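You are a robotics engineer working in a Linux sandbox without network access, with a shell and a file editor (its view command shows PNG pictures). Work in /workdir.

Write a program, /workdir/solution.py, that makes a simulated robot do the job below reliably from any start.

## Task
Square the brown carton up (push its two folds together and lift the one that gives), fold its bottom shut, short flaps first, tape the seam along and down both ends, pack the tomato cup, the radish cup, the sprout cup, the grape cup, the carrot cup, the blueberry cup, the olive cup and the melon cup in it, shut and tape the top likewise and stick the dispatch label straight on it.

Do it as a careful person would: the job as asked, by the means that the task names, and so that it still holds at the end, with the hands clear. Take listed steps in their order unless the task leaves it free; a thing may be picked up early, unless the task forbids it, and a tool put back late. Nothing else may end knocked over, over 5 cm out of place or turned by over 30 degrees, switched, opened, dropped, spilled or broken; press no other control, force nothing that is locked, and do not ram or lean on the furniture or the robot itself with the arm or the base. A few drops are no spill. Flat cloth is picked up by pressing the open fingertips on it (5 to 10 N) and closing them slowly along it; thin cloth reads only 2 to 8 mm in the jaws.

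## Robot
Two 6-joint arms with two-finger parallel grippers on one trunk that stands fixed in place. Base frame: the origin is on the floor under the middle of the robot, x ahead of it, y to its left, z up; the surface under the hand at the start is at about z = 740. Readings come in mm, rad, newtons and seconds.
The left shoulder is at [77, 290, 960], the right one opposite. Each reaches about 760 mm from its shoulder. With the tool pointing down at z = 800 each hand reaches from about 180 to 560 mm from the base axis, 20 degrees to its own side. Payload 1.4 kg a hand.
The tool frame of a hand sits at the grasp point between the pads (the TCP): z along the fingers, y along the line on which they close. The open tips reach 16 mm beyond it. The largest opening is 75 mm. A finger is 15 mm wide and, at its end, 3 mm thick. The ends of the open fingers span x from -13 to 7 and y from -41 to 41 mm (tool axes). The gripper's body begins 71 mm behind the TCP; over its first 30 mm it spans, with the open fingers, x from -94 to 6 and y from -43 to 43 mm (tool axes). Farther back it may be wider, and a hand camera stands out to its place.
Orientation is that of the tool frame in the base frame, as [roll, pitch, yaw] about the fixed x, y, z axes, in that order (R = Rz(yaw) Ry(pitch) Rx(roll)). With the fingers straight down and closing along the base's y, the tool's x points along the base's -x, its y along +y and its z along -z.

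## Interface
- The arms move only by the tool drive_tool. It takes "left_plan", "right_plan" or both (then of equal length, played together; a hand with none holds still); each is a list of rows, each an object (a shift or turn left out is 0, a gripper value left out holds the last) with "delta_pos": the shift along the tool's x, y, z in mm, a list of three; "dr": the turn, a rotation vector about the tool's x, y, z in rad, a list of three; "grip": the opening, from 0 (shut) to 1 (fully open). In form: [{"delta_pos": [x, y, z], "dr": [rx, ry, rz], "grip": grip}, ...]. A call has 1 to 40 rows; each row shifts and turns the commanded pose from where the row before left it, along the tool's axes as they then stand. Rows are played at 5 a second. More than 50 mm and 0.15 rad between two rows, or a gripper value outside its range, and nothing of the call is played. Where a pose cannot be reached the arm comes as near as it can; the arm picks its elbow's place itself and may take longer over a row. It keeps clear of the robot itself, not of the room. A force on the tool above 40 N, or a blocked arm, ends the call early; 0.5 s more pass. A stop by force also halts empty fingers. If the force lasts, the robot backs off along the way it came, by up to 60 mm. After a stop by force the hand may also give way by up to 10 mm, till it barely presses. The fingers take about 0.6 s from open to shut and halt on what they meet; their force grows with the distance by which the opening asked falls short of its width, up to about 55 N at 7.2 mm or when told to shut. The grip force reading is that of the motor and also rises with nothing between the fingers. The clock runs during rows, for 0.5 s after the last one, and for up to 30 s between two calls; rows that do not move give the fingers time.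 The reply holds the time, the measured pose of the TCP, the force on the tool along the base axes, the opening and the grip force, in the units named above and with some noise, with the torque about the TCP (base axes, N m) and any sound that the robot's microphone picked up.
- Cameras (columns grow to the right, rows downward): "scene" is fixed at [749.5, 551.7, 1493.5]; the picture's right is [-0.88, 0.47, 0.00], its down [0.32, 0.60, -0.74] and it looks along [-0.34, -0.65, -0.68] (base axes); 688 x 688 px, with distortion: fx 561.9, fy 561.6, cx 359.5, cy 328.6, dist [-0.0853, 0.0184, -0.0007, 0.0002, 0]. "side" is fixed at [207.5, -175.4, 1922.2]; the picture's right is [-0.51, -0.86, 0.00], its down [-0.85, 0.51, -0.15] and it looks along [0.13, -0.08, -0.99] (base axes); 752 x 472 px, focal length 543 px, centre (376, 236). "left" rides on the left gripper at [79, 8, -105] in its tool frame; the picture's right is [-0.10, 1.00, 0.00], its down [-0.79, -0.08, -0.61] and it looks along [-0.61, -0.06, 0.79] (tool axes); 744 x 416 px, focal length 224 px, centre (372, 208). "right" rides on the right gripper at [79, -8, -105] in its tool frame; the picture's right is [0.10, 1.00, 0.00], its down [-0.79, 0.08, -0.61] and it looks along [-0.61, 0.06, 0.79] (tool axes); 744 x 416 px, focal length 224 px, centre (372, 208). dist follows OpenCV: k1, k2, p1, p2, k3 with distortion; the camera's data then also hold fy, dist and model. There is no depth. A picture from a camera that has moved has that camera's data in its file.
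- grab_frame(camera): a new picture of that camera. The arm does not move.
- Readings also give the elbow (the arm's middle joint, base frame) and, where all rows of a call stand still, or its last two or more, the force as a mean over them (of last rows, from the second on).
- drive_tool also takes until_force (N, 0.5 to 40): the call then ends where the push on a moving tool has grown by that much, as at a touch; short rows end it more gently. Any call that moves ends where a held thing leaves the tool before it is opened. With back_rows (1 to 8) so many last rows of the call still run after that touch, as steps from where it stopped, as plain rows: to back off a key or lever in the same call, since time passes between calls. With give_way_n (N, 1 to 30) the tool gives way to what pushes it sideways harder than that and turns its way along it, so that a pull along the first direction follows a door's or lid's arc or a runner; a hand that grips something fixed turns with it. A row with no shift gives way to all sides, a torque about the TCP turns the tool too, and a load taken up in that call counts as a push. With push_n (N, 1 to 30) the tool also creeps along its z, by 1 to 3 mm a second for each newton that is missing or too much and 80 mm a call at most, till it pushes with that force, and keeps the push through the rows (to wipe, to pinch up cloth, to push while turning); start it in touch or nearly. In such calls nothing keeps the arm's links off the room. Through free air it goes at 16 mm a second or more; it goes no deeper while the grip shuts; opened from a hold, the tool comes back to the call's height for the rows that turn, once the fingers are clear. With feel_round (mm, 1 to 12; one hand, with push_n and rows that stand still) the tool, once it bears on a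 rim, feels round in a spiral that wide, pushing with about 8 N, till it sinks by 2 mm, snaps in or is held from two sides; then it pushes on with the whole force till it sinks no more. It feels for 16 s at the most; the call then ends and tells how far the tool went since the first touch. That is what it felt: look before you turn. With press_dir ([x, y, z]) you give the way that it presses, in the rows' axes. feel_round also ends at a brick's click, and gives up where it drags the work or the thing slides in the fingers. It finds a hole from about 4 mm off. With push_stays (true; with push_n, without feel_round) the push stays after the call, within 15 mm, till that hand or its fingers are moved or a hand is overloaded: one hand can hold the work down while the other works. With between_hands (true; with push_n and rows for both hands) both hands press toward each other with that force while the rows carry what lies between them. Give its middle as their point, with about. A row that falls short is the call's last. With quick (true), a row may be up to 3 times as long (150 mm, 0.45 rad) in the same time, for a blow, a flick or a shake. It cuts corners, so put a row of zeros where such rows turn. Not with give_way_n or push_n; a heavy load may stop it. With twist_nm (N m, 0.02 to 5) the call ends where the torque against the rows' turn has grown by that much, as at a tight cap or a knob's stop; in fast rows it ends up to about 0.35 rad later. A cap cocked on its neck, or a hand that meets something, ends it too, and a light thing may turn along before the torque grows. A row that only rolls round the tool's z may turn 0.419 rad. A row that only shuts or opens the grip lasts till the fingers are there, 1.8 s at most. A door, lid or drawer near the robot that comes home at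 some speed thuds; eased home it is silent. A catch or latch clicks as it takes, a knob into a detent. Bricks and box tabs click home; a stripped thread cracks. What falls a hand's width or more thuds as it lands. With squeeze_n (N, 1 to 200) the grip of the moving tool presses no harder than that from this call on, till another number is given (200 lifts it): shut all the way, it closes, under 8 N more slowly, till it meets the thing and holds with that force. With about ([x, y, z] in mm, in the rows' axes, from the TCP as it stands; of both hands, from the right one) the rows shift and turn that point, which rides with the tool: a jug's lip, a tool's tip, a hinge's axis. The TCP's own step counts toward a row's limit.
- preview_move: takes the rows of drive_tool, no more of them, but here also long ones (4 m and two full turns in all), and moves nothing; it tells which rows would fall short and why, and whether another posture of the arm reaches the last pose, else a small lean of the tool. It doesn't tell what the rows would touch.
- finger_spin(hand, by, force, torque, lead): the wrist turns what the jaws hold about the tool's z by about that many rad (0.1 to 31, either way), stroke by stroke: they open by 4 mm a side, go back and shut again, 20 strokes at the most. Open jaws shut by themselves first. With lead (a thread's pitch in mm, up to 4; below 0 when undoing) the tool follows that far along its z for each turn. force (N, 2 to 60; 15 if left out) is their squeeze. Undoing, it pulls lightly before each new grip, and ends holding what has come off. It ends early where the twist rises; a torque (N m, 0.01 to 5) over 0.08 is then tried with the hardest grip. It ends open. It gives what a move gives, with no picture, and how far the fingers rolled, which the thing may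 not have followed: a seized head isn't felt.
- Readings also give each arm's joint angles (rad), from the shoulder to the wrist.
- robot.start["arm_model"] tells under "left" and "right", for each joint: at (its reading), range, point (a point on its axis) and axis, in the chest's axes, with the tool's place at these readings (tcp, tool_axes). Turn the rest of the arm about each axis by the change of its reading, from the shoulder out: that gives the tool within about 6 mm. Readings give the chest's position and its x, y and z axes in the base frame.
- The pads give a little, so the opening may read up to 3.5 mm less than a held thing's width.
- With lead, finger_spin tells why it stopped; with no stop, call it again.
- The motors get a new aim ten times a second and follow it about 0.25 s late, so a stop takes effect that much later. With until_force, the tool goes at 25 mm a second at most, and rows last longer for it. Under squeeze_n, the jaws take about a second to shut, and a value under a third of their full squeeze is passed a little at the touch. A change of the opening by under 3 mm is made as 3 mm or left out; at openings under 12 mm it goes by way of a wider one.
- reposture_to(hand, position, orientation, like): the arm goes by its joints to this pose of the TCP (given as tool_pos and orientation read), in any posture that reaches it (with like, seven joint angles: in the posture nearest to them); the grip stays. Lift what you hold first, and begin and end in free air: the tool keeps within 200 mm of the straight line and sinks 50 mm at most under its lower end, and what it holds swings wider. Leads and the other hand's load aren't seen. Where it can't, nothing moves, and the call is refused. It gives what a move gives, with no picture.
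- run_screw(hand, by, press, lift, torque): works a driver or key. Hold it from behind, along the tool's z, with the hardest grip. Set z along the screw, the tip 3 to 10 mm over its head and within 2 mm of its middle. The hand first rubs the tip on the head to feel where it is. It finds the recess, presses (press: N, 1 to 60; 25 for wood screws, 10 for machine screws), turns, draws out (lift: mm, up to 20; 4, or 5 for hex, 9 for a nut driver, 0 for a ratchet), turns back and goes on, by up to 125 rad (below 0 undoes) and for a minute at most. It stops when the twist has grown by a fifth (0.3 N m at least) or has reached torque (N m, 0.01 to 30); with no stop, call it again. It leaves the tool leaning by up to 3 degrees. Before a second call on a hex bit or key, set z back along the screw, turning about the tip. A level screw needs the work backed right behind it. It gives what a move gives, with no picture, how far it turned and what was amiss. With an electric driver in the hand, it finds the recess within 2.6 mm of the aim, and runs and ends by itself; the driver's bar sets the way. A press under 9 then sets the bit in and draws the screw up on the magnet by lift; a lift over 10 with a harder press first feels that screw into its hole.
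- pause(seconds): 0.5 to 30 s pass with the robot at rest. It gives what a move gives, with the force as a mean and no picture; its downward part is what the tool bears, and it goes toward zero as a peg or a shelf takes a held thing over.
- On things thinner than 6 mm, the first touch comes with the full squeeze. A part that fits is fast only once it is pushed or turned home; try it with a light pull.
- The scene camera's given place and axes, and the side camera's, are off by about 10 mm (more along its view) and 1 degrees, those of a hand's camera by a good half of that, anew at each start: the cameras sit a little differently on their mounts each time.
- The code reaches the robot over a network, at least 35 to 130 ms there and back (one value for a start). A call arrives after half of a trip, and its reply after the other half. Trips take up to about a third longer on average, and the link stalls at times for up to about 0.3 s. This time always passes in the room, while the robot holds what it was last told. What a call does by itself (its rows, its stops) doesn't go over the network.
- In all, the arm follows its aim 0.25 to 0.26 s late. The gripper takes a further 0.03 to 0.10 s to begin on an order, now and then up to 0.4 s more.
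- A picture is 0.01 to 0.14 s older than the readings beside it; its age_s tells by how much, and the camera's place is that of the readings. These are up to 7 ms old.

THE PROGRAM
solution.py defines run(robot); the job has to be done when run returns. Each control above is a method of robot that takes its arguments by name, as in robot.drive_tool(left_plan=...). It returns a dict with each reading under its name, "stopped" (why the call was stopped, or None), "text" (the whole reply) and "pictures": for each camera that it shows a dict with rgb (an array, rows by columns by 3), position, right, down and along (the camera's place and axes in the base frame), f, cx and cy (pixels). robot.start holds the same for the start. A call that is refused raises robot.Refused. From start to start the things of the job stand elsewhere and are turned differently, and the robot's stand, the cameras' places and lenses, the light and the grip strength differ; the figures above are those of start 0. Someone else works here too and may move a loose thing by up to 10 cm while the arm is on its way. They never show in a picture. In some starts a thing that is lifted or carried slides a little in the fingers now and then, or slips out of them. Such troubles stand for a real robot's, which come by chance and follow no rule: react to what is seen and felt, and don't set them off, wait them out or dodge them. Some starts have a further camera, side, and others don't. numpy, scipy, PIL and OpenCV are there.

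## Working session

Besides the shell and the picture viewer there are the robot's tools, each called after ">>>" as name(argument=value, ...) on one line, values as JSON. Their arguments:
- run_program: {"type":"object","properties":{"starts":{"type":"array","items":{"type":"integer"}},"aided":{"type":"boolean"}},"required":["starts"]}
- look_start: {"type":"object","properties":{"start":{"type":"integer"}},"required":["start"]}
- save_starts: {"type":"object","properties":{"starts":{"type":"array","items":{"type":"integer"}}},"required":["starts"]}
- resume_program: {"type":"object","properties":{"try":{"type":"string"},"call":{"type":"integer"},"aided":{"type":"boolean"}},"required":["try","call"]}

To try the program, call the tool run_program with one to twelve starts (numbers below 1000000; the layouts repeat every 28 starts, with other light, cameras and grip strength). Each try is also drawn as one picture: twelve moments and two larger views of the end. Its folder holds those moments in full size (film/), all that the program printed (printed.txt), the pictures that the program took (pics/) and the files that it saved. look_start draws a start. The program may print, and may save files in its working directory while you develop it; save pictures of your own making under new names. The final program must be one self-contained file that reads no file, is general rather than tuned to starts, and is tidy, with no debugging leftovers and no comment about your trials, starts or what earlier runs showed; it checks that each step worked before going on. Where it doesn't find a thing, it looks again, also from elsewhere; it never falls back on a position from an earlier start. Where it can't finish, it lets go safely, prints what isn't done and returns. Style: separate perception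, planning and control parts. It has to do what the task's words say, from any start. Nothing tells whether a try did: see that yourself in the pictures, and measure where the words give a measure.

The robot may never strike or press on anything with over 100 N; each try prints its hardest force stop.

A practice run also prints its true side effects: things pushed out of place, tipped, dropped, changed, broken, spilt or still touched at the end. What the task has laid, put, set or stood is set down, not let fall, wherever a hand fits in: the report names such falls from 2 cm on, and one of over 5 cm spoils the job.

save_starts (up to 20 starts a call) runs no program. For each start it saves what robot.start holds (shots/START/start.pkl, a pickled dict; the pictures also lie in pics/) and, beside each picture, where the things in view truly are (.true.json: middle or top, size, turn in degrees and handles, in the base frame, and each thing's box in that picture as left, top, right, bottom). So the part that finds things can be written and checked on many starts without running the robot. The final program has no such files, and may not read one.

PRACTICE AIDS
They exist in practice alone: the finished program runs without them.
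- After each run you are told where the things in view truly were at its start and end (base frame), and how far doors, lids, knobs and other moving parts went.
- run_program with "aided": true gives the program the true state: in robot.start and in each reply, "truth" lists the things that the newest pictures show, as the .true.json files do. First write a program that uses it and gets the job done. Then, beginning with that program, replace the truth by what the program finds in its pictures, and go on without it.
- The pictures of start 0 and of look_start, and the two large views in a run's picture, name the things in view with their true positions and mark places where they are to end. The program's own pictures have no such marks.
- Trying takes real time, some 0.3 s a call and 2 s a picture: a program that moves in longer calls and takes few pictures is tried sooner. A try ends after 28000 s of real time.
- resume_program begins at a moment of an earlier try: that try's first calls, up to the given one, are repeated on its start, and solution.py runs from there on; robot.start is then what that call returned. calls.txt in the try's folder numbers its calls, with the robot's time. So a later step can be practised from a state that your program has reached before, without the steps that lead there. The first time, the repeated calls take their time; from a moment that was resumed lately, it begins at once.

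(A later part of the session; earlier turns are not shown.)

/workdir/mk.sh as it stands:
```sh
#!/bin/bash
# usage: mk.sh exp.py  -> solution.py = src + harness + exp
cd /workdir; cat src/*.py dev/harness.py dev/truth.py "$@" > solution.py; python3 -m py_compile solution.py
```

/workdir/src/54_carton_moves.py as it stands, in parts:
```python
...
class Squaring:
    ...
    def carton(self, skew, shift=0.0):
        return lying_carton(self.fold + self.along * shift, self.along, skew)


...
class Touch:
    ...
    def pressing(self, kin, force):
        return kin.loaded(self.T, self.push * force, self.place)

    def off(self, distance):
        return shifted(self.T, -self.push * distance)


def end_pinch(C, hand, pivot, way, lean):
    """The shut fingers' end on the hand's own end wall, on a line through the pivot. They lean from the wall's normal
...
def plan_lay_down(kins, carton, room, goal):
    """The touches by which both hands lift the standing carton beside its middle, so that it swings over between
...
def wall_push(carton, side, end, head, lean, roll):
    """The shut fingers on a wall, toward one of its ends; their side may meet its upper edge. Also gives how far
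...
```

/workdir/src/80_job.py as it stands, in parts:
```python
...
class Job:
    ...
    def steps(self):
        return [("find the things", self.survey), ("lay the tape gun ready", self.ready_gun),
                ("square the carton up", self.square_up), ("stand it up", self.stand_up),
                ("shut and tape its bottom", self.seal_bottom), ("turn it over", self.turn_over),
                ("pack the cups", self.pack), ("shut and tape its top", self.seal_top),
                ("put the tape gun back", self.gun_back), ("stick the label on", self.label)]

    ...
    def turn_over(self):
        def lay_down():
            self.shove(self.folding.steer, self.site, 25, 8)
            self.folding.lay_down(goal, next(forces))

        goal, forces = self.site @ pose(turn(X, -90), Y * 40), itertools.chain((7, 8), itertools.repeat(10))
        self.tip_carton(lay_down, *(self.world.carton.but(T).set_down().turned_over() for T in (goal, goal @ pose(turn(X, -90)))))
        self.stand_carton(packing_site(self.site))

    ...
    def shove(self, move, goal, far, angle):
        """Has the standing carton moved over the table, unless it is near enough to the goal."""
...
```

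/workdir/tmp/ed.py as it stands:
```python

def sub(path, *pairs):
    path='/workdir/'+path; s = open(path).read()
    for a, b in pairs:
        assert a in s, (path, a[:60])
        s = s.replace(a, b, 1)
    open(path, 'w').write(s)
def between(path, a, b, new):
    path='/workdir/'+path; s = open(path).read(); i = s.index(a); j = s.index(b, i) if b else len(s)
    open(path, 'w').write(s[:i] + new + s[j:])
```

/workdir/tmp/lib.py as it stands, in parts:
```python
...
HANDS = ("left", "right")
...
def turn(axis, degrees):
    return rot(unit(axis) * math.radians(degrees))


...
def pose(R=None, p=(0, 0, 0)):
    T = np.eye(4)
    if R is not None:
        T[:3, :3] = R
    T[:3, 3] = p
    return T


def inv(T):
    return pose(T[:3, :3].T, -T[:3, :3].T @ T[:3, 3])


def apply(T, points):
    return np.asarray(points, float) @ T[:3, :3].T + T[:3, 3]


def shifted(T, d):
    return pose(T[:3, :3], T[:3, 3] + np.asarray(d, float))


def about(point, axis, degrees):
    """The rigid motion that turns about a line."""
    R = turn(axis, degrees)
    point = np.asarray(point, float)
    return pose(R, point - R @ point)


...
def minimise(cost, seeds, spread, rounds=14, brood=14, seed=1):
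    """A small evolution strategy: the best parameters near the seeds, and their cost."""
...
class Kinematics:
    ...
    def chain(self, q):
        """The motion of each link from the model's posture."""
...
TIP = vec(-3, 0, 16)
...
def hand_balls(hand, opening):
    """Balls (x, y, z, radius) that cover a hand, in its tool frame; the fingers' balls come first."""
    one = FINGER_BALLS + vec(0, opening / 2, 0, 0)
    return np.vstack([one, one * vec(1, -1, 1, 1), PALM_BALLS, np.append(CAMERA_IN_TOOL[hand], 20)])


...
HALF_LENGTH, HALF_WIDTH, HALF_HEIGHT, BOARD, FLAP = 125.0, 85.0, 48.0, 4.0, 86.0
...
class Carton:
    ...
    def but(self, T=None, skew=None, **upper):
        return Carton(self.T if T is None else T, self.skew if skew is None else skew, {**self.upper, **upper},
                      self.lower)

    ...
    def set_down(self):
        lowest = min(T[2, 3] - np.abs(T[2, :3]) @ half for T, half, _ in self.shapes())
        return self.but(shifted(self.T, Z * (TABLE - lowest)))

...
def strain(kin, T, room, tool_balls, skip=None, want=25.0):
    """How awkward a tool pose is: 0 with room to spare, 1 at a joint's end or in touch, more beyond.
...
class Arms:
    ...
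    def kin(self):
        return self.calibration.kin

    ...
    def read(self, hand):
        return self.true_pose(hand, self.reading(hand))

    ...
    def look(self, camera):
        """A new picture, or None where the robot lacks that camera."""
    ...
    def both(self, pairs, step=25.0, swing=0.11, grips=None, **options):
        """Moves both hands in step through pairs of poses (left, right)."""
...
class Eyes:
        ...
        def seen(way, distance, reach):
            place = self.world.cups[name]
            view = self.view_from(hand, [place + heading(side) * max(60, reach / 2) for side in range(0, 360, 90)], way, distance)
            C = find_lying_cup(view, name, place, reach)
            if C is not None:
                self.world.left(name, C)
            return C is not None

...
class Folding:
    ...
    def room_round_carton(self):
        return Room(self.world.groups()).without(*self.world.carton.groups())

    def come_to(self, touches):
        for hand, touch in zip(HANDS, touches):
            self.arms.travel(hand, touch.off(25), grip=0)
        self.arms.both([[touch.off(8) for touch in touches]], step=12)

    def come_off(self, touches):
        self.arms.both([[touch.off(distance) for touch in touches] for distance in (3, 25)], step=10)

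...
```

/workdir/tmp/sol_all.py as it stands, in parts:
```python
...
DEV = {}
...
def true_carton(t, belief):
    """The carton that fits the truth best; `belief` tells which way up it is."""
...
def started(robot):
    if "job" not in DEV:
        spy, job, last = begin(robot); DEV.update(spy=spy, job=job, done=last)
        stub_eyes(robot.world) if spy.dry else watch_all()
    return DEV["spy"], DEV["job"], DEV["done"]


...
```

```bash
cd /workdir && python3 - <<'EOF'
exec(open('/workdir/tmp/ed.py').read())
between('src/54_carton_moves.py','def plan_lay_down(','def wall_push(','''def plan_lay_down(kins, carton, room, goal):
    """The touches by which both hands lift the standing carton beside its middle, so that it swings over between
    their tips, and lay it at the goal. The tips would brake the swing, so the hands twist along as far as they can."""
    last = carton.but(goal).set_down().T
    tilted = [last @ about([0, HALF_WIDTH + BOARD, -HALF_HEIGHT - FLAP], X, angle) for angle in (45, 30, 15, 0)]
    path = [carton.T, shifted(carton.T, Z * 35), shifted(tilted[0], Z * 8), *tilted]
    twists, shares = dict(left=6, right=70), (0, 0.4, 0.9, 1, 1, 1, 1)

    def touches(p):
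        return [[end_pinch(C, hand, [0, *p[:2]], way + twists[hand] * share, lean)
                 for hand, (way, lean) in zip(HANDS, p[2:].reshape(2, 2))] for C, share in zip(path, shares)]

    def trouble(p):
        stations, values = touches(p), []
        for k, hand in enumerate(HANDS):
            first, top, end = (stations[n][k] for n in (0, 2, -1))
            values.append(max(strain(kins[hand], T, room, hand_balls(hand, 0))[0]
                              for T in (first.off(25), first.T, top.T, end.T, end.off(25))))
        beyond = np.maximum(0, np.abs(p - [-52, 5, 45, 16, 45, 16]) - [10, 15, 90, 3, 90, 3]).sum()
        return max(0.55, *values) + 0.3 * min(values) + beyond / 4 + (p[0] + p[1] / 2) / 200

    seeds = [(-52, 10, left, 18, right, 18) for left in (25, 45, 65) for right in (10, 25, 40)]
    return touches(minimise(trouble, seeds, (4, 6, 8, 1, 8, 1), rounds=16)[0])


''')
s=open('dev/x21.py').read()
s='''

def run(robot):
    spy, job, last = started(robot)
    arms = job.arms; c0 = job.world.carton
    def tell():
        c = true_carton(seen([arms.look("scene")]), DEV.get("peeked") or c0); DEV["peeked"] = c
        return "%.0f%s" % (np.degrees(np.arccos(c.T[2, 2])), "".join("(%d,%d)" % tuple(apply(inv(c.T) @ arms.read(h), TIP)[1:]) for h in HANDS))
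    stations = plan_lay_down(arms.kin, c0, job.folding.room_round_carton(), job.site @ pose(turn(X, -90), Y * 40))
    press = lambda stations, force: [[touch.pressing(arms.kin[hand], force) for hand, touch in zip(HANDS, touches)] for touches in stations]
    job.folding.come_to(stations[0])
    for force in (6, 10):
        pressed = press(stations, force)
        arms.both(pressed[:1], step=4)
        arms.both([[shifted(T, Z * 35) for T in pressed[0]]], step=6)
        print("no twist", force, tell())
        arms.both(pressed[:1], step=6)
    out = [tell()]
    for pair in pressed[1:]:
        arms.both([pair], step=6); out.append(tell())
    job.folding.come_off(stations[-1]); print(*out, tell())
'''
open('dev/x24.py','w').write(s)
EOF
./mk.sh dev/x24.py
```

```text
(no output)
```

>>> resume_program(try="144_start373", call=367, aided=true)

```text
start 373: the program ran to its end; ended at 798 s after 28 calls; force stops 0; side effects: none; picture: runs/149_start373/film.png
truly, at the start (base frame, mm): tomato cup middle [482.0, 371.0, 770.0], turned 51.0 degrees; brown carton inside top [419.0, 79.0, 828.0], turned -113.0 degrees; radish cup middle [332.0, -514.0, 770.0], turned -168.0 degrees; sprout cup middle [376.0, 298.0, 770.0], turned -93.0 degrees; grape cup middle [384.0, 392.0, 770.0], turned 114.0 degrees; carrot cup middle [576.0, 261.0, 770.0], turned 0.0 degrees; blueberry cup middle [666.0, 238.0, 770.0], turned -51.0 degrees; olive cup middle [629.0, 66.0, 770.0], turned -99.0 degrees; melon cup middle [755.0, 394.0, 770.0], turned -133.0 degrees; dispatch label middle [603.0, -493.0, 815.0], turned -119.0 degrees; brown carton back bottom flap middle [308.0, -58.0, 752.0], turned to 0.0 degrees (shut 90.0, open 0.0); brown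 carton right bottom flap middle [296.0, -97.0, 745.0], turned to -0.0 degrees (shut 90.0, open 0.0); brown carton back wall middle [392.0, -94.0, 752.0], turned to 178.0 degrees (shut 90.0, open 0.0); brown carton front bottom flap middle [374.0, 98.0, 742.0], turned to 0.0 degrees (shut 90.0, open 0.0); brown carton back top flap middle [476.0, -129.0, 752.0], turned to 0.0 degrees (shut 90.0, open 0.0); brown carton left bottom flap middle [393.0, 134.0, 749.0], turned to 0.0 degrees (shut 90.0, open 0.0)
truly, at the end (base frame, mm): brown carton middle [437.0, -77.0, 742.0], turned 93.0 degrees; tomato cup middle [482.0, 371.0, 770.0], turned 51.0 degrees; radish cup middle [332.0, -514.0, 770.0], turned -168.0 degrees; sprout cup middle [376.0, 298.0, 770.0], turned -93.0 degrees; grape cup middle [384.0, 392.0, 770.0], turned 114.0 degrees; carrot cup middle [576.0, 261.0, 770.0], turned 0.0 degrees; blueberry cup middle [666.0, 238.0, 770.0], turned -51.0 degrees; olive cup middle [647.0, 27.0, 770.0], turned -102.0 degrees; melon cup middle [755.0, 394.0, 770.0], turned -133.0 degrees; dispatch label middle [603.0, -493.0, 815.0], turned -119.0 degrees; brown carton right wall middle [430.0, 47.0, 829.0], turned to 91.9 degrees (shut 90.0, open 0.0); brown carton left wall middle [444.0, -207.0, 829.0], turned to 91.9 degrees (shut 90.0, open 0.0); brown carton right bottom flap middle [474.0, 6.0, 827.0], turned to 93.2 degrees (shut 90.0, open 0.0); brown carton left bottom flap middle [486.0, -161.0, 830.0], turned to 90.1 degrees (shut 90.0, open 0.0); brown carton right top flap middle [343.0, 42.0, 829.0], turned to -0.6 degrees (shut 90.0, open 0.0); brown carton left top flap middle [357.0, -211.0, 829.0], turned to 1.0 degrees (shut 90.0, open 0.0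)
truly, parts that move: brown carton back bottom flap turns from 90 (shut) to 0 (open) degrees: 0 at the start, 0 to 90.2 on the way, 90.2 at the end; brown carton right bottom flap turns from 90 (shut) to 0 (open) degrees: -0 at the start, -0 to 94.3 on the way, 93.2 at the end; brown carton back wall turns from 90 (shut) to 0 (open) degrees: 178 at the start, 88.1 to 178 on the way, 88.1 at the end; brown carton front bottom flap turns from 90 (shut) to 0 (open) degrees: 0 at the start, 0 to 90.2 on the way, 90.2 at the end; brown carton back top flap turns from 90 (shut) to 0 (open) degrees: 0 at the start, 0 to 0 on the way, 0 at the end; brown carton left bottom flap turns from 90 (shut) to 0 (open) degrees: 0 at the start, 0 to 91.2 on the way, 90.1 at the end; brown carton left wall turns from 90 (shut) to 0 (open) degrees: 91.9 at the start, 91.9 to 91.9 on the way, 91.9 at the end; brown carton right wall turns from 90 (shut) to 0 (open) degrees: 91.9 at the start, 91.9 to 91.9 on the way, 91.9 at the end
resumed at 367 off 0.0
no twist 6 14(-59,19)(-55,20)
no twist 10 14(-59,19)(-54,20)
0(-61,17)(-54,18) 15(-59,19)(-55,16) 37(-58,22)(-58,25) 36(-57,21)(-54,23) 49(-56,23)(-52,18) 64(-55,24)(-45,13) 90(-57,29)(-53,26) 90(-52,34)(-54,27)
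```

```bash
cd /workdir && python3 - <<'EOF'
exec(open('/workdir/tmp/ed.py').read())
between('src/54_carton_moves.py','def plan_lay_down(','def wall_push(','''def plan_lay_down(kins, carton, room, goal):
    """The touches by which both hands lift the standing carton beside its middle, so that it swings over between
    their tips with its flaps clear of the table, and lay it at the goal. Only tips that lean little have a hold."""
    last = carton.but(goal).set_down().T
    tilted = [last @ about([0, HALF_WIDTH + BOARD, -HALF_HEIGHT - FLAP], X, angle) for angle in (45, 30, 15, 0)]
    path = [carton.T, shifted(carton.T, Z * 35), shifted(tilted[0], Z * 26), shifted(tilted[1], Z * 15), *tilted[2:]]

    def touches(p):
        return [[end_pinch(C, hand, [0, *p[:2]], *p[2 + 2 * k:4 + 2 * k]) for k, hand in enumerate(HANDS)] for C in path]

    def trouble(p):
        stations, values = touches(p), []
        for k, hand in enumerate(HANDS):
            first, top, end = (stations[n][k] for n in (0, 2, -1))
            values.append(max(strain(kins[hand], T, room, hand_balls(hand, 0))[0]
                              for T in (first.off(25), first.T, top.T, end.T, end.off(25))))
        beyond = np.maximum(0, np.abs(p - [-52, 0, 45, 15, 45, 15]) - [8, 12, 90, 3, 90, 3]).sum()
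        return max(values) + 0.3 * min(values) + beyond / 4 + (p[0] + p[1]) / 200

    seeds = [(-50, 5, left, 17, right, 17) for left in (25, 45, 65) for right in (45, 70)]
    return touches(minimise(trouble, seeds, (4, 6, 10, 1, 10, 1), rounds=16)[0])


''')
sub('src/80_job.py', ("itertools.chain((7, 8), itertools.repeat(10))", "itertools.cycle((7, 5, 9))"))
s='''

def run(robot):
    spy, job = steps(robot, "seal_bottom")
    arms = job.arms; job.shove(job.folding.steer, job.site, 25, 8); c0 = job.world.carton
    def tell():
        c = true_carton(seen([arms.look("scene")]), DEV.get("peeked") or c0); DEV["peeked"] = c
        return "%.0f%s" % (np.degrees(np.arccos(c.T[2, 2])), "".join("(%d,%d)" % tuple(apply(inv(c.T) @ arms.read(h), TIP)[1:]) for h in HANDS))
    stations = plan_lay_down(arms.kin, c0, job.folding.room_round_carton(), job.site @ pose(turn(X, -90), Y * 40))
    pressed = [[touch.pressing(arms.kin[hand], 7) for hand, touch in zip(HANDS, touches)] for touches in stations]
    job.folding.come_to(stations[0])
    arms.both(pressed[:1], step=4)
    out = [tell()]
    for pair in [pressed[1], [shifted(T, -Z * 18) for T in pressed[2]], [shifted(T, -Z * 9) for T in pressed[2]], *pressed[2:]]:
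        arms.both([pair], step=6); out.append(tell())
    job.folding.come_off(stations[-1]); print(*out, tell())
'''
open('dev/x24.py','w').write(s)
EOF
./mk.sh dev/x24.py
```

```text
(no output)
```

>>> run_program(starts=[381,383,390], aided=true)

```text
start 381: the program ran to its end; ended at 871 s after 425 calls; force stops 0; side effects: none; picture: runs/150_start381/film.png
truly, at the start (base frame, mm): brown carton middle [370.0, -5.0, 742.0], turned -84.0 degrees; tomato cup middle [309.0, 455.0, 770.0], turned 44.0 degrees; brown carton inside top [329.0, -9.0, 828.0], turned -84.0 degrees; radish cup middle [303.0, -566.0, 770.0], turned -124.0 degrees; sprout cup middle [557.0, 353.0, 770.0], turned -6.0 degrees; grape cup middle [248.0, 221.0, 770.0], turned -58.0 degrees; carrot cup middle [409.0, 181.0, 770.0], turned -104.0 degrees; blueberry cup middle [561.0, 116.0, 770.0], turned -153.0 degrees; olive cup middle [477.0, 364.0, 770.0], turned -18.0 degrees; melon cup middle [640.0, 226.0, 770.0], turned -135.0 degrees; dispatch label middle [469.0, -556.0, 815.0], turned -65.0 degrees; red tape gun middle [354.0, -391.0, 769.0], turned 10.0 degrees; brown carton right bottom flap middle [306.0, -223.0, 745.0], turned to -0.0 degrees (shut 90.0, open 0.0); label feeder middle [493.0, -545.0, 777.0], turned -65.0 degrees; brown carton back bottom flap middle [298.0, -184.0, 752.0], turned to 0.0 degrees (shut 90.0, open 0.0); brown carton back wall middle [389.0, -174.0, 752.0], turned to 178.0 degrees (shut 90.0, open 0.0)
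truly, at the end (base frame, mm): brown carton middle [583.0, -69.0, 874.0], turned 92.0 degrees; tomato cup middle [309.0, 455.0, 770.0], turned 44.0 degrees; brown carton inside top [496.0, -72.0, 916.0], turned 92.0 degrees; radish cup middle [303.0, -566.0, 770.0], turned -124.0 degrees; sprout cup middle [557.0, 353.0, 770.0], turned -6.0 degrees; grape cup middle [248.0, 251.0, 770.0], turned -51.0 degrees; carrot cup middle [348.0, 299.0, 770.0], turned -100.0 degrees; blueberry cup middle [475.0, 250.0, 770.0], turned -140.0 degrees; olive cup middle [477.0, 364.0, 770.0], turned -18.0 degrees; melon cup middle [640.0, 226.0, 770.0], turned -135.0 degrees; dispatch label middle [469.0, -556.0, 815.0], turned -65.0 degrees; brown carton left wall middle [501.0, -202.0, 874.0], turned to 92.0 degrees (shut 90.0, open 0.0); brown carton right wall middle [492.0, 51.0, 874.0], turned to 92.0 degrees (shut 90.0, open 0.0); brown carton left bottom flap middle [498.0, -159.0, 915.0], turned to 94.7 degrees (shut 90.0, open 0.0); brown carton right bottom flap middle [495.0, 8.0, 916.0], turned to 93.3 degrees (shut 90.0, open 0.0); brown carton right top flap middle [492.0, 51.0, 787.0], turned to 1.1 degrees (shut 90.0, open 0.0)
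truly, parts that move: brown carton right bottom flap turns from 90 (shut) to 0 (open) degrees: -0 at the start, -0 to 154.6 on the way, 93.3 at the end; brown carton back bottom flap turns from 90 (shut) to 0 (open) degrees: 0 at the start, -9.9 to 90.4 on the way, 90.3 at the end; brown carton back wall turns from 90 (shut) to 0 (open) degrees: 178 at the start, 45 to 178 on the way, 88 at the end; brown carton left wall turns from 90 (shut) to 0 (open) degrees: 2 at the start, 2 to 119.1 on the way, 92 at the end; brown carton left bottom flap turns from 90 (shut) to 0 (open) degrees: 0 at the start, 0 to 156.7 on the way, 94.7 at the end; brown carton left top flap turns from 90 (shut) to 0 (open) degrees: 0 at the start, 0 to 3.4 on the way, 0.9 at the end; brown carton front bottom flap turns from 90 (shut) to 0 (open) degrees: 0 at the start, -5.3 to 90.5 on the way, 90.2 at the end; brown carton front top flap turns from 90 (shut) to 0 (open) degrees: 0 at the start, 0 to 0 on the way, 0 at the end
[survey 60] [ready_gun 125] [square_up 209] [stand_up 223] [seal_bottom 402] 0(-54,0)(-47,1) 10(-53,1)(-46,2) 18(-53,3)(-45,3) 18(-52,2)(-45,3) 19(-53,2)(-45,3) 20(-53,2)(-45,4) 20(-51,2)(-45,3) 3(-53,0)(-46,1) 0(-47,2)(-43,7)

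start 383: the program ran to its end; ended at 918 s after 437 calls; force stops 0; side effects: none; picture: runs/150_start383/film.png
truly, at the start (base frame, mm): brown carton middle [485.0, -85.0, 742.0], turned -90.0 degrees; tomato cup middle [602.0, 113.0, 770.0], turned -149.0 degrees; brown carton inside top [443.0, -85.0, 828.0], turned -90.0 degrees; radish cup middle [377.0, -674.0, 770.0], turned -130.0 degrees; sprout cup middle [460.0, 218.0, 770.0], turned 165.0 degrees; grape cup middle [488.0, 302.0, 770.0], turned -94.0 degrees; carrot cup middle [642.0, 240.0, 770.0], turned 48.0 degrees; blueberry cup middle [493.0, 108.0, 770.0], turned 110.0 degrees; olive cup middle [704.0, -5.0, 770.0], turned -159.0 degrees; melon cup middle [549.0, 203.0, 770.0], turned -158.0 degrees; dispatch label middle [560.0, -625.0, 815.0], turned -90.0 degrees; brown carton back bottom flap middle [394.0, -255.0, 752.0], turned to 0.0 degrees (shut 90.0, open 0.0); brown carton right bottom flap middle [398.0, -295.0, 745.0], turned to -0.0 degrees (shut 90.0, open 0.0); brown carton front bottom flap middle [394.0, -85.0, 742.0], turned to 0.0 degrees (shut 90.0, open 0.0); brown carton back wall middle [485.0, -255.0, 752.0], turned to 178.0 degrees (shut 90.0, open 0.0); brown carton left bottom flap middle [398.0, -45.0, 749.0], turned to 0.0 degrees (shut 90.0, open 0.0)
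truly, at the end (base frame, mm): tomato cup middle [375.0, 301.0, 770.0], turned -130.0 degrees; radish cup middle [377.0, -674.0, 770.0], turned -130.0 degrees; sprout cup middle [424.0, 376.0, 770.0], turned 128.0 degrees; grape cup middle [488.0, 302.0, 770.0], turned -94.0 degrees; carrot cup middle [642.0, 240.0, 770.0], turned 48.0 degrees; blueberry cup middle [553.0, 375.0, 770.0], turned 144.0 degrees; olive cup middle [704.0, -5.0, 770.0], turned -159.0 degrees; melon cup middle [626.0, 328.0, 770.0], turned -174.0 degrees; dispatch label middle [560.0, -625.0, 815.0], turned -90.0 degrees; brown carton right wall middle [462.0, 50.0, 829.0], turned to 91.9 degrees (shut 90.0, open 0.0); brown carton left wall middle [460.0, -204.0, 829.0], turned to 91.9 degrees (shut 90.0, open 0.0); brown carton right top flap middle [375.0, 50.0, 828.0], turned to 0.6 degrees (shut 90.0, open 0.0); brown carton left bottom flap middle [503.0, -161.0, 830.0], turned to 92.3 degrees (shut 90.0, open 0.0); brown carton left top flap middle [373.0, -202.0, 829.0], turned to 1.5 degrees (shut 90.0, open 0.0); brown carton right bottom flap middle [505.0, 6.0, 827.0], turned to 91.2 degrees (shut 90.0, open 0.0); brown carton back wall middle [461.0, -80.0, 915.0], turned to 88.1 degrees (shut 90.0, open 0.0)
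truly, parts that move: brown carton back bottom flap turns from 90 (shut) to 0 (open) degrees: 0 at the start, -8.4 to 90.4 on the way, 90.3 at the end; brown carton right bottom flap turns from 90 (shut) to 0 (open) degrees: -0 at the start, -0 to 153.2 on the way, 91.2 at the end; brown carton front bottom flap turns from 90 (shut) to 0 (open) degrees: 0 at the start, -7.3 to 90.5 on the way, 90.2 at the end; brown carton back wall turns from 90 (shut) to 0 (open) degrees: 178 at the start, 45 to 178 on the way, 88.1 at the end; brown carton left bottom flap turns from 90 (shut) to 0 (open) degrees: 0 at the start, 0 to 154.9 on the way, 92.3 at the end; brown carton left wall turns from 90 (shut) to 0 (open) degrees: 2 at the start, 2 to 118.6 on the way, 91.9 at the end; brown carton left top flap turns from 90 (shut) to 0 (open) degrees: 0 at the start, 0 to 3.8 on the way, 1.5 at the end; brown carton front top flap turns from 90 (shut) to 0 (open) degrees: 0 at the start, 0 to 1 on the way, 1 at the end
[survey 59] [ready_gun 139] [square_up 222] [stand_up 236] [seal_bottom 414] 0(-52,10)(-48,9) 15(-51,12)(-46,11) 28(-51,14)(-44,12) 30(-50,15)(-45,13) 32(-50,15)(-45,13) 35(-50,15)(-44,14) 47(-41,5)(-39,11) 80(-31,-6)(-30,6) 90(-47,-8)(-48,5)

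start 390: the program ran to its end; ended at 1136 s after 571 calls; force stops 0; side effects: none; picture: runs/150_start390/film.png
truly, at the start (base frame, mm): tomato cup middle [415.0, 186.0, 770.0], turned 2.0 degrees; brown carton inside top [297.0, 20.0, 828.0], turned -111.0 degrees; radish cup middle [327.0, -589.0, 770.0], turned 31.0 degrees; sprout cup middle [417.0, 373.0, 770.0], turned 96.0 degrees; grape cup middle [256.0, 277.0, 770.0], turned 133.0 degrees; carrot cup middle [501.0, 181.0, 770.0], turned 66.0 degrees; blueberry cup middle [386.0, 267.0, 770.0], turned 89.0 degrees; olive cup middle [534.0, 261.0, 770.0], turned -84.0 degrees; melon cup middle [507.0, -96.0, 770.0], turned -18.0 degrees; dispatch label middle [444.0, -560.0, 815.0], turned -101.0 degrees; brown carton back wall middle [275.0, -154.0, 752.0], turned to 178.0 degrees (shut 90.0, open 0.0); brown carton back top flap middle [360.0, -187.0, 752.0], turned to 0.0 degrees (shut 90.0, open 0.0); brown carton right wall middle [261.0, -192.0, 745.0], turned to 2.0 degrees (shut 90.0, open 0.0); brown carton left bottom flap middle [269.0, 73.0, 749.0], turned to 0.0 degrees (shut 90.0, open 0.0); brown carton right top flap middle [342.0, -223.0, 745.0], turned to -0.0 degrees (shut 90.0, open 0.0); brown carton back bottom flap middle [190.0, -121.0, 752.0], turned to 0.0 degrees (shut 90.0, open 0.0)
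truly, at the end (base frame, mm): brown carton middle [448.0, -80.0, 742.0], turned 89.0 degrees; tomato cup middle [350.0, 447.0, 770.0], turned 48.0 degrees; radish cup middle [327.0, -589.0, 770.0], turned 31.0 degrees; sprout cup middle [417.0, 373.0, 770.0], turned 96.0 degrees; grape cup middle [256.0, 277.0, 770.0], turned 133.0 degrees; carrot cup middle [523.0, 373.0, 770.0], turned 131.0 degrees; blueberry cup middle [386.0, 267.0, 770.0], turned 89.0 degrees; olive cup middle [534.0, 261.0, 770.0], turned -84.0 degrees; melon cup middle [323.0, 348.0, 770.0], turned -10.0 degrees; dispatch label middle [444.0, -560.0, 815.0], turned -101.0 degrees; brown carton right wall middle [449.0, 46.0, 829.0], turned to 90.4 degrees (shut 90.0, open 0.0); brown carton left wall middle [447.0, -208.0, 829.0], turned to 90.4 degrees (shut 90.0, open 0.0); brown carton right top flap middle [362.0, 46.0, 828.0], turned to 1.0 degrees (shut 90.0, open 0.0); brown carton left bottom flap middle [489.0, -165.0, 829.0], turned to 93.2 degrees (shut 90.0, open 0.0); brown carton right bottom flap middle [492.0, 2.0, 828.0], turned to 91.4 degrees (shut 90.0, open 0.0); brown carton left top flap middle [359.0, -206.0, 829.0], turned to 0.8 degrees (shut 90.0, open 0.0)
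truly, parts that move: brown carton back wall turns from 90 (shut) to 0 (open) degrees: 178 at the start, 45 to 178 on the way, 89.6 at the end; brown carton back top flap turns from 90 (shut) to 0 (open) degrees: 0 at the start, 0 to 0.4 on the way, 0.4 at the end; brown carton right wall turns from 90 (shut) to 0 (open) degrees: 2 at the start, 2 to 135 on the way, 90.4 at the end; brown carton left bottom flap turns from 90 (shut) to 0 (open) degrees: 0 at the start, 0 to 156.3 on the way, 93.2 at the end; brown carton right top flap turns from 90 (shut) to 0 (open) degrees: -0 at the start, -0 to 1 on the way, 1 at the end; brown carton back bottom flap turns from 90 (shut) to 0 (open) degrees: 0 at the start, -9.8 to 90.6 on the way, 90.5 at the end; brown carton front top flap turns from 90 (shut) to 0 (open) degrees: 0 at the start, 0 to 0.9 on the way, 0.9 at the end; brown carton left wall turns from 90 (shut) to 0 (open) degrees: 2 at the start, 2 to 117.8 on the way, 90.4 at the end
[survey 58] 114 252.7 lift_gun:2833     stopped in row 6 (right hand): the held thing left the tool;
Trouble: the tape gun has slipped out of the right hand
[ready_gun 133] [square_up 241] [stand_up 255] Trouble: the tape gun does not stay in the fingers
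[seal_bottom 548] 0(-47,4)(-47,5) 16(-46,6)(-45,6) 38(-46,9)(-45,10) 39(-45,9)(-44,11) 41(-45,9)(-44,11) 44(-45,10)(-44,11) 58(-39,3)(-41,9) 88(-38,4)(-43,15) 90(-39,1)(-46,12)
```

```bash
cd /workdir && python3 - <<'EOF'
exec(open('/workdir/tmp/ed.py').read())
between('src/54_carton_moves.py','def plan_lay_down(','def wall_push(','''def plan_lay_down(kins, carton, room, goal):
    """The touches by which both hands lift the standing carton beside its middle, so that it swings over between
    their tips, and lay it at the goal. Only tips that lean little have a hold. They also brake the swing, so the
    right hand twists to and fro while the carton hangs."""
    last = carton.but(goal).set_down().T
    tilted = [last @ about([0, HALF_WIDTH + BOARD, -HALF_HEIGHT - FLAP], X, angle) for angle in (45, 30, 15, 0)]
    path = [carton.T, shifted(carton.T, Z * 35), *[shifted(tilted[0], Z * 22)] * 4, shifted(tilted[1], Z * 10), *tilted[2:]]
    twists = (0, 0, 0, 55, 0, 55, 55, 55, 55)

    def touches(p):
        return [[end_pinch(C, "left", [0, *p[:2]], p[2], p[3]), end_pinch(C, "right", [0, *p[:2]], p[4] + twist, p[5])]
                for C, twist in zip(path, twists)]

    def trouble(p):
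        stations, values = touches(p), []
        for k, hand in enumerate(HANDS):
            first, top, twisted, end = (stations[n][k] for n in (0, 2, 3, -1))
            values.append(max(strain(kins[hand], T, room, hand_balls(hand, 0))[0]
                              for T in (first.off(25), first.T, top.T, twisted.T, end.T, end.off(25))))
        beyond = np.maximum(0, np.abs(p - [-52, 0, 45, 16, 45, 16]) - [8, 12, 90, 3, 90, 3]).sum()
        return max(values) + 0.3 * min(values) + beyond / 4 + (p[0] + p[1]) / 150

    seeds = [(-52, 0, left, 18, right, 18) for left in (25, 45, 65) for right in (15, 35)]
    return touches(minimise(trouble, seeds, (4, 6, 10, 1, 10, 1), rounds=16)[0])


''')
sub('src/80_job.py', ("itertools.cycle((7, 5, 9))", "itertools.cycle((6, 8, 5))"))
s=open('dev/x24.py').read()
s=s.replace('spy, job = steps(robot, "seal_bottom")','spy, job, last = started(robot)').replace("[pressed[1], [shifted(T, -Z * 18) for T in pressed[2]], [shifted(T, -Z * 9) for T in pressed[2]], *pressed[2:]]","pressed[1:]")
open('dev/x24.py','w').write(s)
EOF
./mk.sh dev/x24.py; grep -n "pressing(arms.kin\[hand\], 7)" solution.py | wc -l
```

```text
1
```

>>> resume_program(try="150_start381", call=402, aided=true)

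```text
start 381: the program ran to its end; ended at 877 s after 25 calls; force stops 0; side effects: none; picture: runs/151_start381/film.png
truly, at the start (base frame, mm): brown carton middle [370.0, -5.0, 742.0], turned -84.0 degrees; tomato cup middle [309.0, 455.0, 770.0], turned 44.0 degrees; brown carton inside top [329.0, -9.0, 828.0], turned -84.0 degrees; radish cup middle [303.0, -566.0, 770.0], turned -124.0 degrees; sprout cup middle [557.0, 353.0, 770.0], turned -6.0 degrees; grape cup middle [248.0, 221.0, 770.0], turned -58.0 degrees; carrot cup middle [409.0, 181.0, 770.0], turned -104.0 degrees; blueberry cup middle [561.0, 116.0, 770.0], turned -153.0 degrees; olive cup middle [477.0, 364.0, 770.0], turned -18.0 degrees; melon cup middle [640.0, 226.0, 770.0], turned -135.0 degrees; dispatch label middle [469.0, -556.0, 815.0], turned -65.0 degrees; red tape gun middle [354.0, -391.0, 769.0], turned 10.0 degrees; brown carton right bottom flap middle [306.0, -223.0, 745.0], turned to -0.0 degrees (shut 90.0, open 0.0); label feeder middle [493.0, -545.0, 777.0], turned -65.0 degrees; brown carton back bottom flap middle [298.0, -184.0, 752.0], turned to 0.0 degrees (shut 90.0, open 0.0); brown carton back wall middle [389.0, -174.0, 752.0], turned to 178.0 degrees (shut 90.0, open 0.0)
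truly, at the end (base frame, mm): brown carton middle [434.0, -76.0, 742.0], turned 93.0 degrees; tomato cup middle [309.0, 455.0, 770.0], turned 44.0 degrees; brown carton inside top [476.0, -73.0, 828.0], turned 93.0 degrees; radish cup middle [303.0, -566.0, 770.0], turned -124.0 degrees; sprout cup middle [557.0, 353.0, 770.0], turned -6.0 degrees; grape cup middle [248.0, 251.0, 770.0], turned -51.0 degrees; carrot cup middle [348.0, 299.0, 770.0], turned -100.0 degrees; blueberry cup middle [475.0, 250.0, 770.0], turned -140.0 degrees; olive cup middle [477.0, 364.0, 770.0], turned -18.0 degrees; melon cup middle [640.0, 226.0, 770.0], turned -135.0 degrees; dispatch label middle [469.0, -556.0, 815.0], turned -65.0 degrees; brown carton right wall middle [427.0, 48.0, 829.0], turned to 92.0 degrees (shut 90.0, open 0.0); brown carton left wall middle [442.0, -205.0, 829.0], turned to 92.0 degrees (shut 90.0, open 0.0); brown carton right bottom flap middle [472.0, 7.0, 827.0], turned to 92.4 degrees (shut 90.0, open 0.0); brown carton left bottom flap middle [481.0, -160.0, 830.0], turned to 93.6 degrees (shut 90.0, open 0.0); brown carton right top flap middle [340.0, 43.0, 829.0], turned to -0.0 degrees (shut 90.0, open 0.0)
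truly, parts that move: brown carton right bottom flap turns from 90 (shut) to 0 (open) degrees: -0 at the start, -0 to 154.6 on the way, 92.4 at the end; brown carton back bottom flap turns from 90 (shut) to 0 (open) degrees: 0 at the start, -9.9 to 90.4 on the way, 90.3 at the end; brown carton back wall turns from 90 (shut) to 0 (open) degrees: 178 at the start, 45 to 178 on the way, 88 at the end; brown carton left wall turns from 90 (shut) to 0 (open) degrees: 2 at the start, 2 to 119.1 on the way, 92 at the end; brown carton left bottom flap turns from 90 (shut) to 0 (open) degrees: 0 at the start, 0 to 156.7 on the way, 93.6 at the end; brown carton left top flap turns from 90 (shut) to 0 (open) degrees: 0 at the start, 0 to 3.4 on the way, 0.9 at the end; brown carton front bottom flap turns from 90 (shut) to 0 (open) degrees: 0 at the start, -5.3 to 90.5 on the way, 90.2 at the end; brown carton front top flap turns from 90 (shut) to 0 (open) degrees: 0 at the start, 0 to 2.1 on the way, 1 at the end
resumed at 402 off 0.1
0(-63,8)(-56,7) 14(-61,9)(-55,10) 18(-62,10)(-55,10) 61(-61,16)(-59,15) 61(-62,16)(-60,22) 70(-62,17)(-59,15) 71(-62,17)(-61,15) 79(-62,17)(-63,15) 90(-62,19)(-56,18) 90(-58,24)(-60,19)
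```

```bash
cd /workdir && ls src && wc -l src/*.py && ls runs | tail -20 && cat mk.sh && cat dev/x24.py
```

```text
10_geometry.py
20_kinematics.py
30_body.py
35_things.py
40_views.py
42_calibration.py
44_outlines.py
46_finding.py
50_paths.py
52_grips.py
54_carton_moves.py
56_tape_moves.py
58_label_moves.py
60_arms.py
70_eyes.py
72_handling.py
74_carton_work.py
76_taping.py
78_labelling.py
80_job.py
90_run.py
   171 src/10_geometry.py
   131 src/20_kinematics.py
   117 src/30_body.py
   203 src/35_things.py
   211 src/40_views.py
    93 src/42_calibration.py
   144 src/44_outlines.py
   160 src/46_finding.py
   167 src/50_paths.py
   293 src/52_grips.py
   359 src/54_carton_moves.py
    13 src/56_tape_moves.py
    42 src/58_label_moves.py
   267 src/60_arms.py
   253 src/70_eyes.py
   252 src/72_handling.py
   284 src/74_carton_work.py
    65 src/76_taping.py
    49 src/78_labelling.py
   245 src/80_job.py
    16 src/90_run.py
  3535 total
145_start354
146_start373
147_start369
148_start379
148_start380
148_start381
148_start382
148_start383
148_start384
148_start385
148_start386
148_start387
148_start388
148_start389
148_start390
149_start373
150_start381
150_start383
150_start390
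151_start381
#!/bin/bash
# usage: mk.sh exp.py  -> solution.py = src + harness + exp
cd /workdir; cat src/*.py dev/harness.py dev/truth.py "$@" > solution.py; python3 -m py_compile solution.py


def run(robot):
    spy, job, last = started(robot)
    arms = job.arms; job.shove(job.folding.steer, job.site, 25, 8); c0 = job.world.carton
    def tell():
        c = true_carton(seen([arms.look("scene")]), DEV.get("peeked") or c0); DEV["peeked"] = c
        return "%.0f%s" % (np.degrees(np.arccos(c.T[2, 2])), "".join("(%d,%d)" % tuple(apply(inv(c.T) @ arms.read(h), TIP)[1:]) for h in HANDS))
    stations = plan_lay_down(arms.kin, c0, job.folding.room_round_carton(), job.site @ pose(turn(X, -90), Y * 40))
    pressed = [[touch.pressing(arms.kin[hand], 7) for hand, touch in zip(HANDS, touches)] for touches in stations]
    job.folding.come_to(stations[0])
    arms.both(pressed[:1], step=4)
    out = [tell()]
    for pair in pressed[1:]:
        arms.both([pair], step=6); out.append(tell())
    job.folding.come_off(stations[-1]); print(*out, tell())
```

```bash
cd /workdir && cat runs/148_start379/printed.txt | head -40; ls runs/148_start379; tail -60 runs/148_start379/calls.txt | cut -c1-160
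```

```text
Trouble: the tape gun has slid in the fingers
Stopped: there is no place to set down what the hands hold. Not done: shut and tape its bottom, turn it over, pack the cups, shut and tape its top, put the tape gun back, stick the label on.
calls.txt
film
film.png
pics
printed.txt
solution.py
237 499.7 s drive_tool
238 500.9 s drive_tool
239 502.3 s drive_tool
240 509.1 s pause
241 513.1 s drive_tool
242 514.7 s drive_tool
243 516.4 s drive_tool
244 518.1 s drive_tool
245 519.5 s drive_tool
246 520.7 s drive_tool
247 522.0 s drive_tool
248 523.6 s drive_tool
249 525.2 s drive_tool
250 526.6 s drive_tool
251 527.6 s drive_tool
252 534.7 s drive_tool
253 534.8 s grab_frame
254 535.0 s grab_frame
255 535.1 s grab_frame
256 540.6 s drive_tool
257 540.8 s grab_frame
258 544.4 s drive_tool
259 545.8 s drive_tool
260 546.6 s drive_tool
261 546.7 s grab_frame
262 548.7 s drive_tool
263 549.9 s drive_tool
264 550.0 s grab_frame
265 552.1 s drive_tool
266 557.5 s drive_tool
267 559.0 s drive_tool
268 559.1 s grab_frame
269 560.9 s drive_tool
270 564.8 s drive_tool
271 566.2 s drive_tool
272 572.1 s drive_tool
273 574.3 s drive_tool
274 575.8 s drive_tool
275 576.9 s drive_tool
276 577.7 s reposture_to
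277 579.9 s drive_tool
278 581.3 s drive_tool
279 582.4 s drive_tool
280 583.2 s reposture_to
281 585.3 s drive_tool
282 586.8 s drive_tool
283 587.9 s drive_tool
284 588.7 s reposture_to
285 590.6 s drive_tool
286 592.0 s drive_tool
287 593.1 s drive_tool
288 593.9 s reposture_to
289 595.8 s drive_tool
290 597.2 s drive_tool
291 598.3 s drive_tool
292 599.1 s reposture_to
293 601.3 s drive_tool
294 608.2 s drive_tool
295 614.0 s drive_tool
296 614.8 s reposture_to
```

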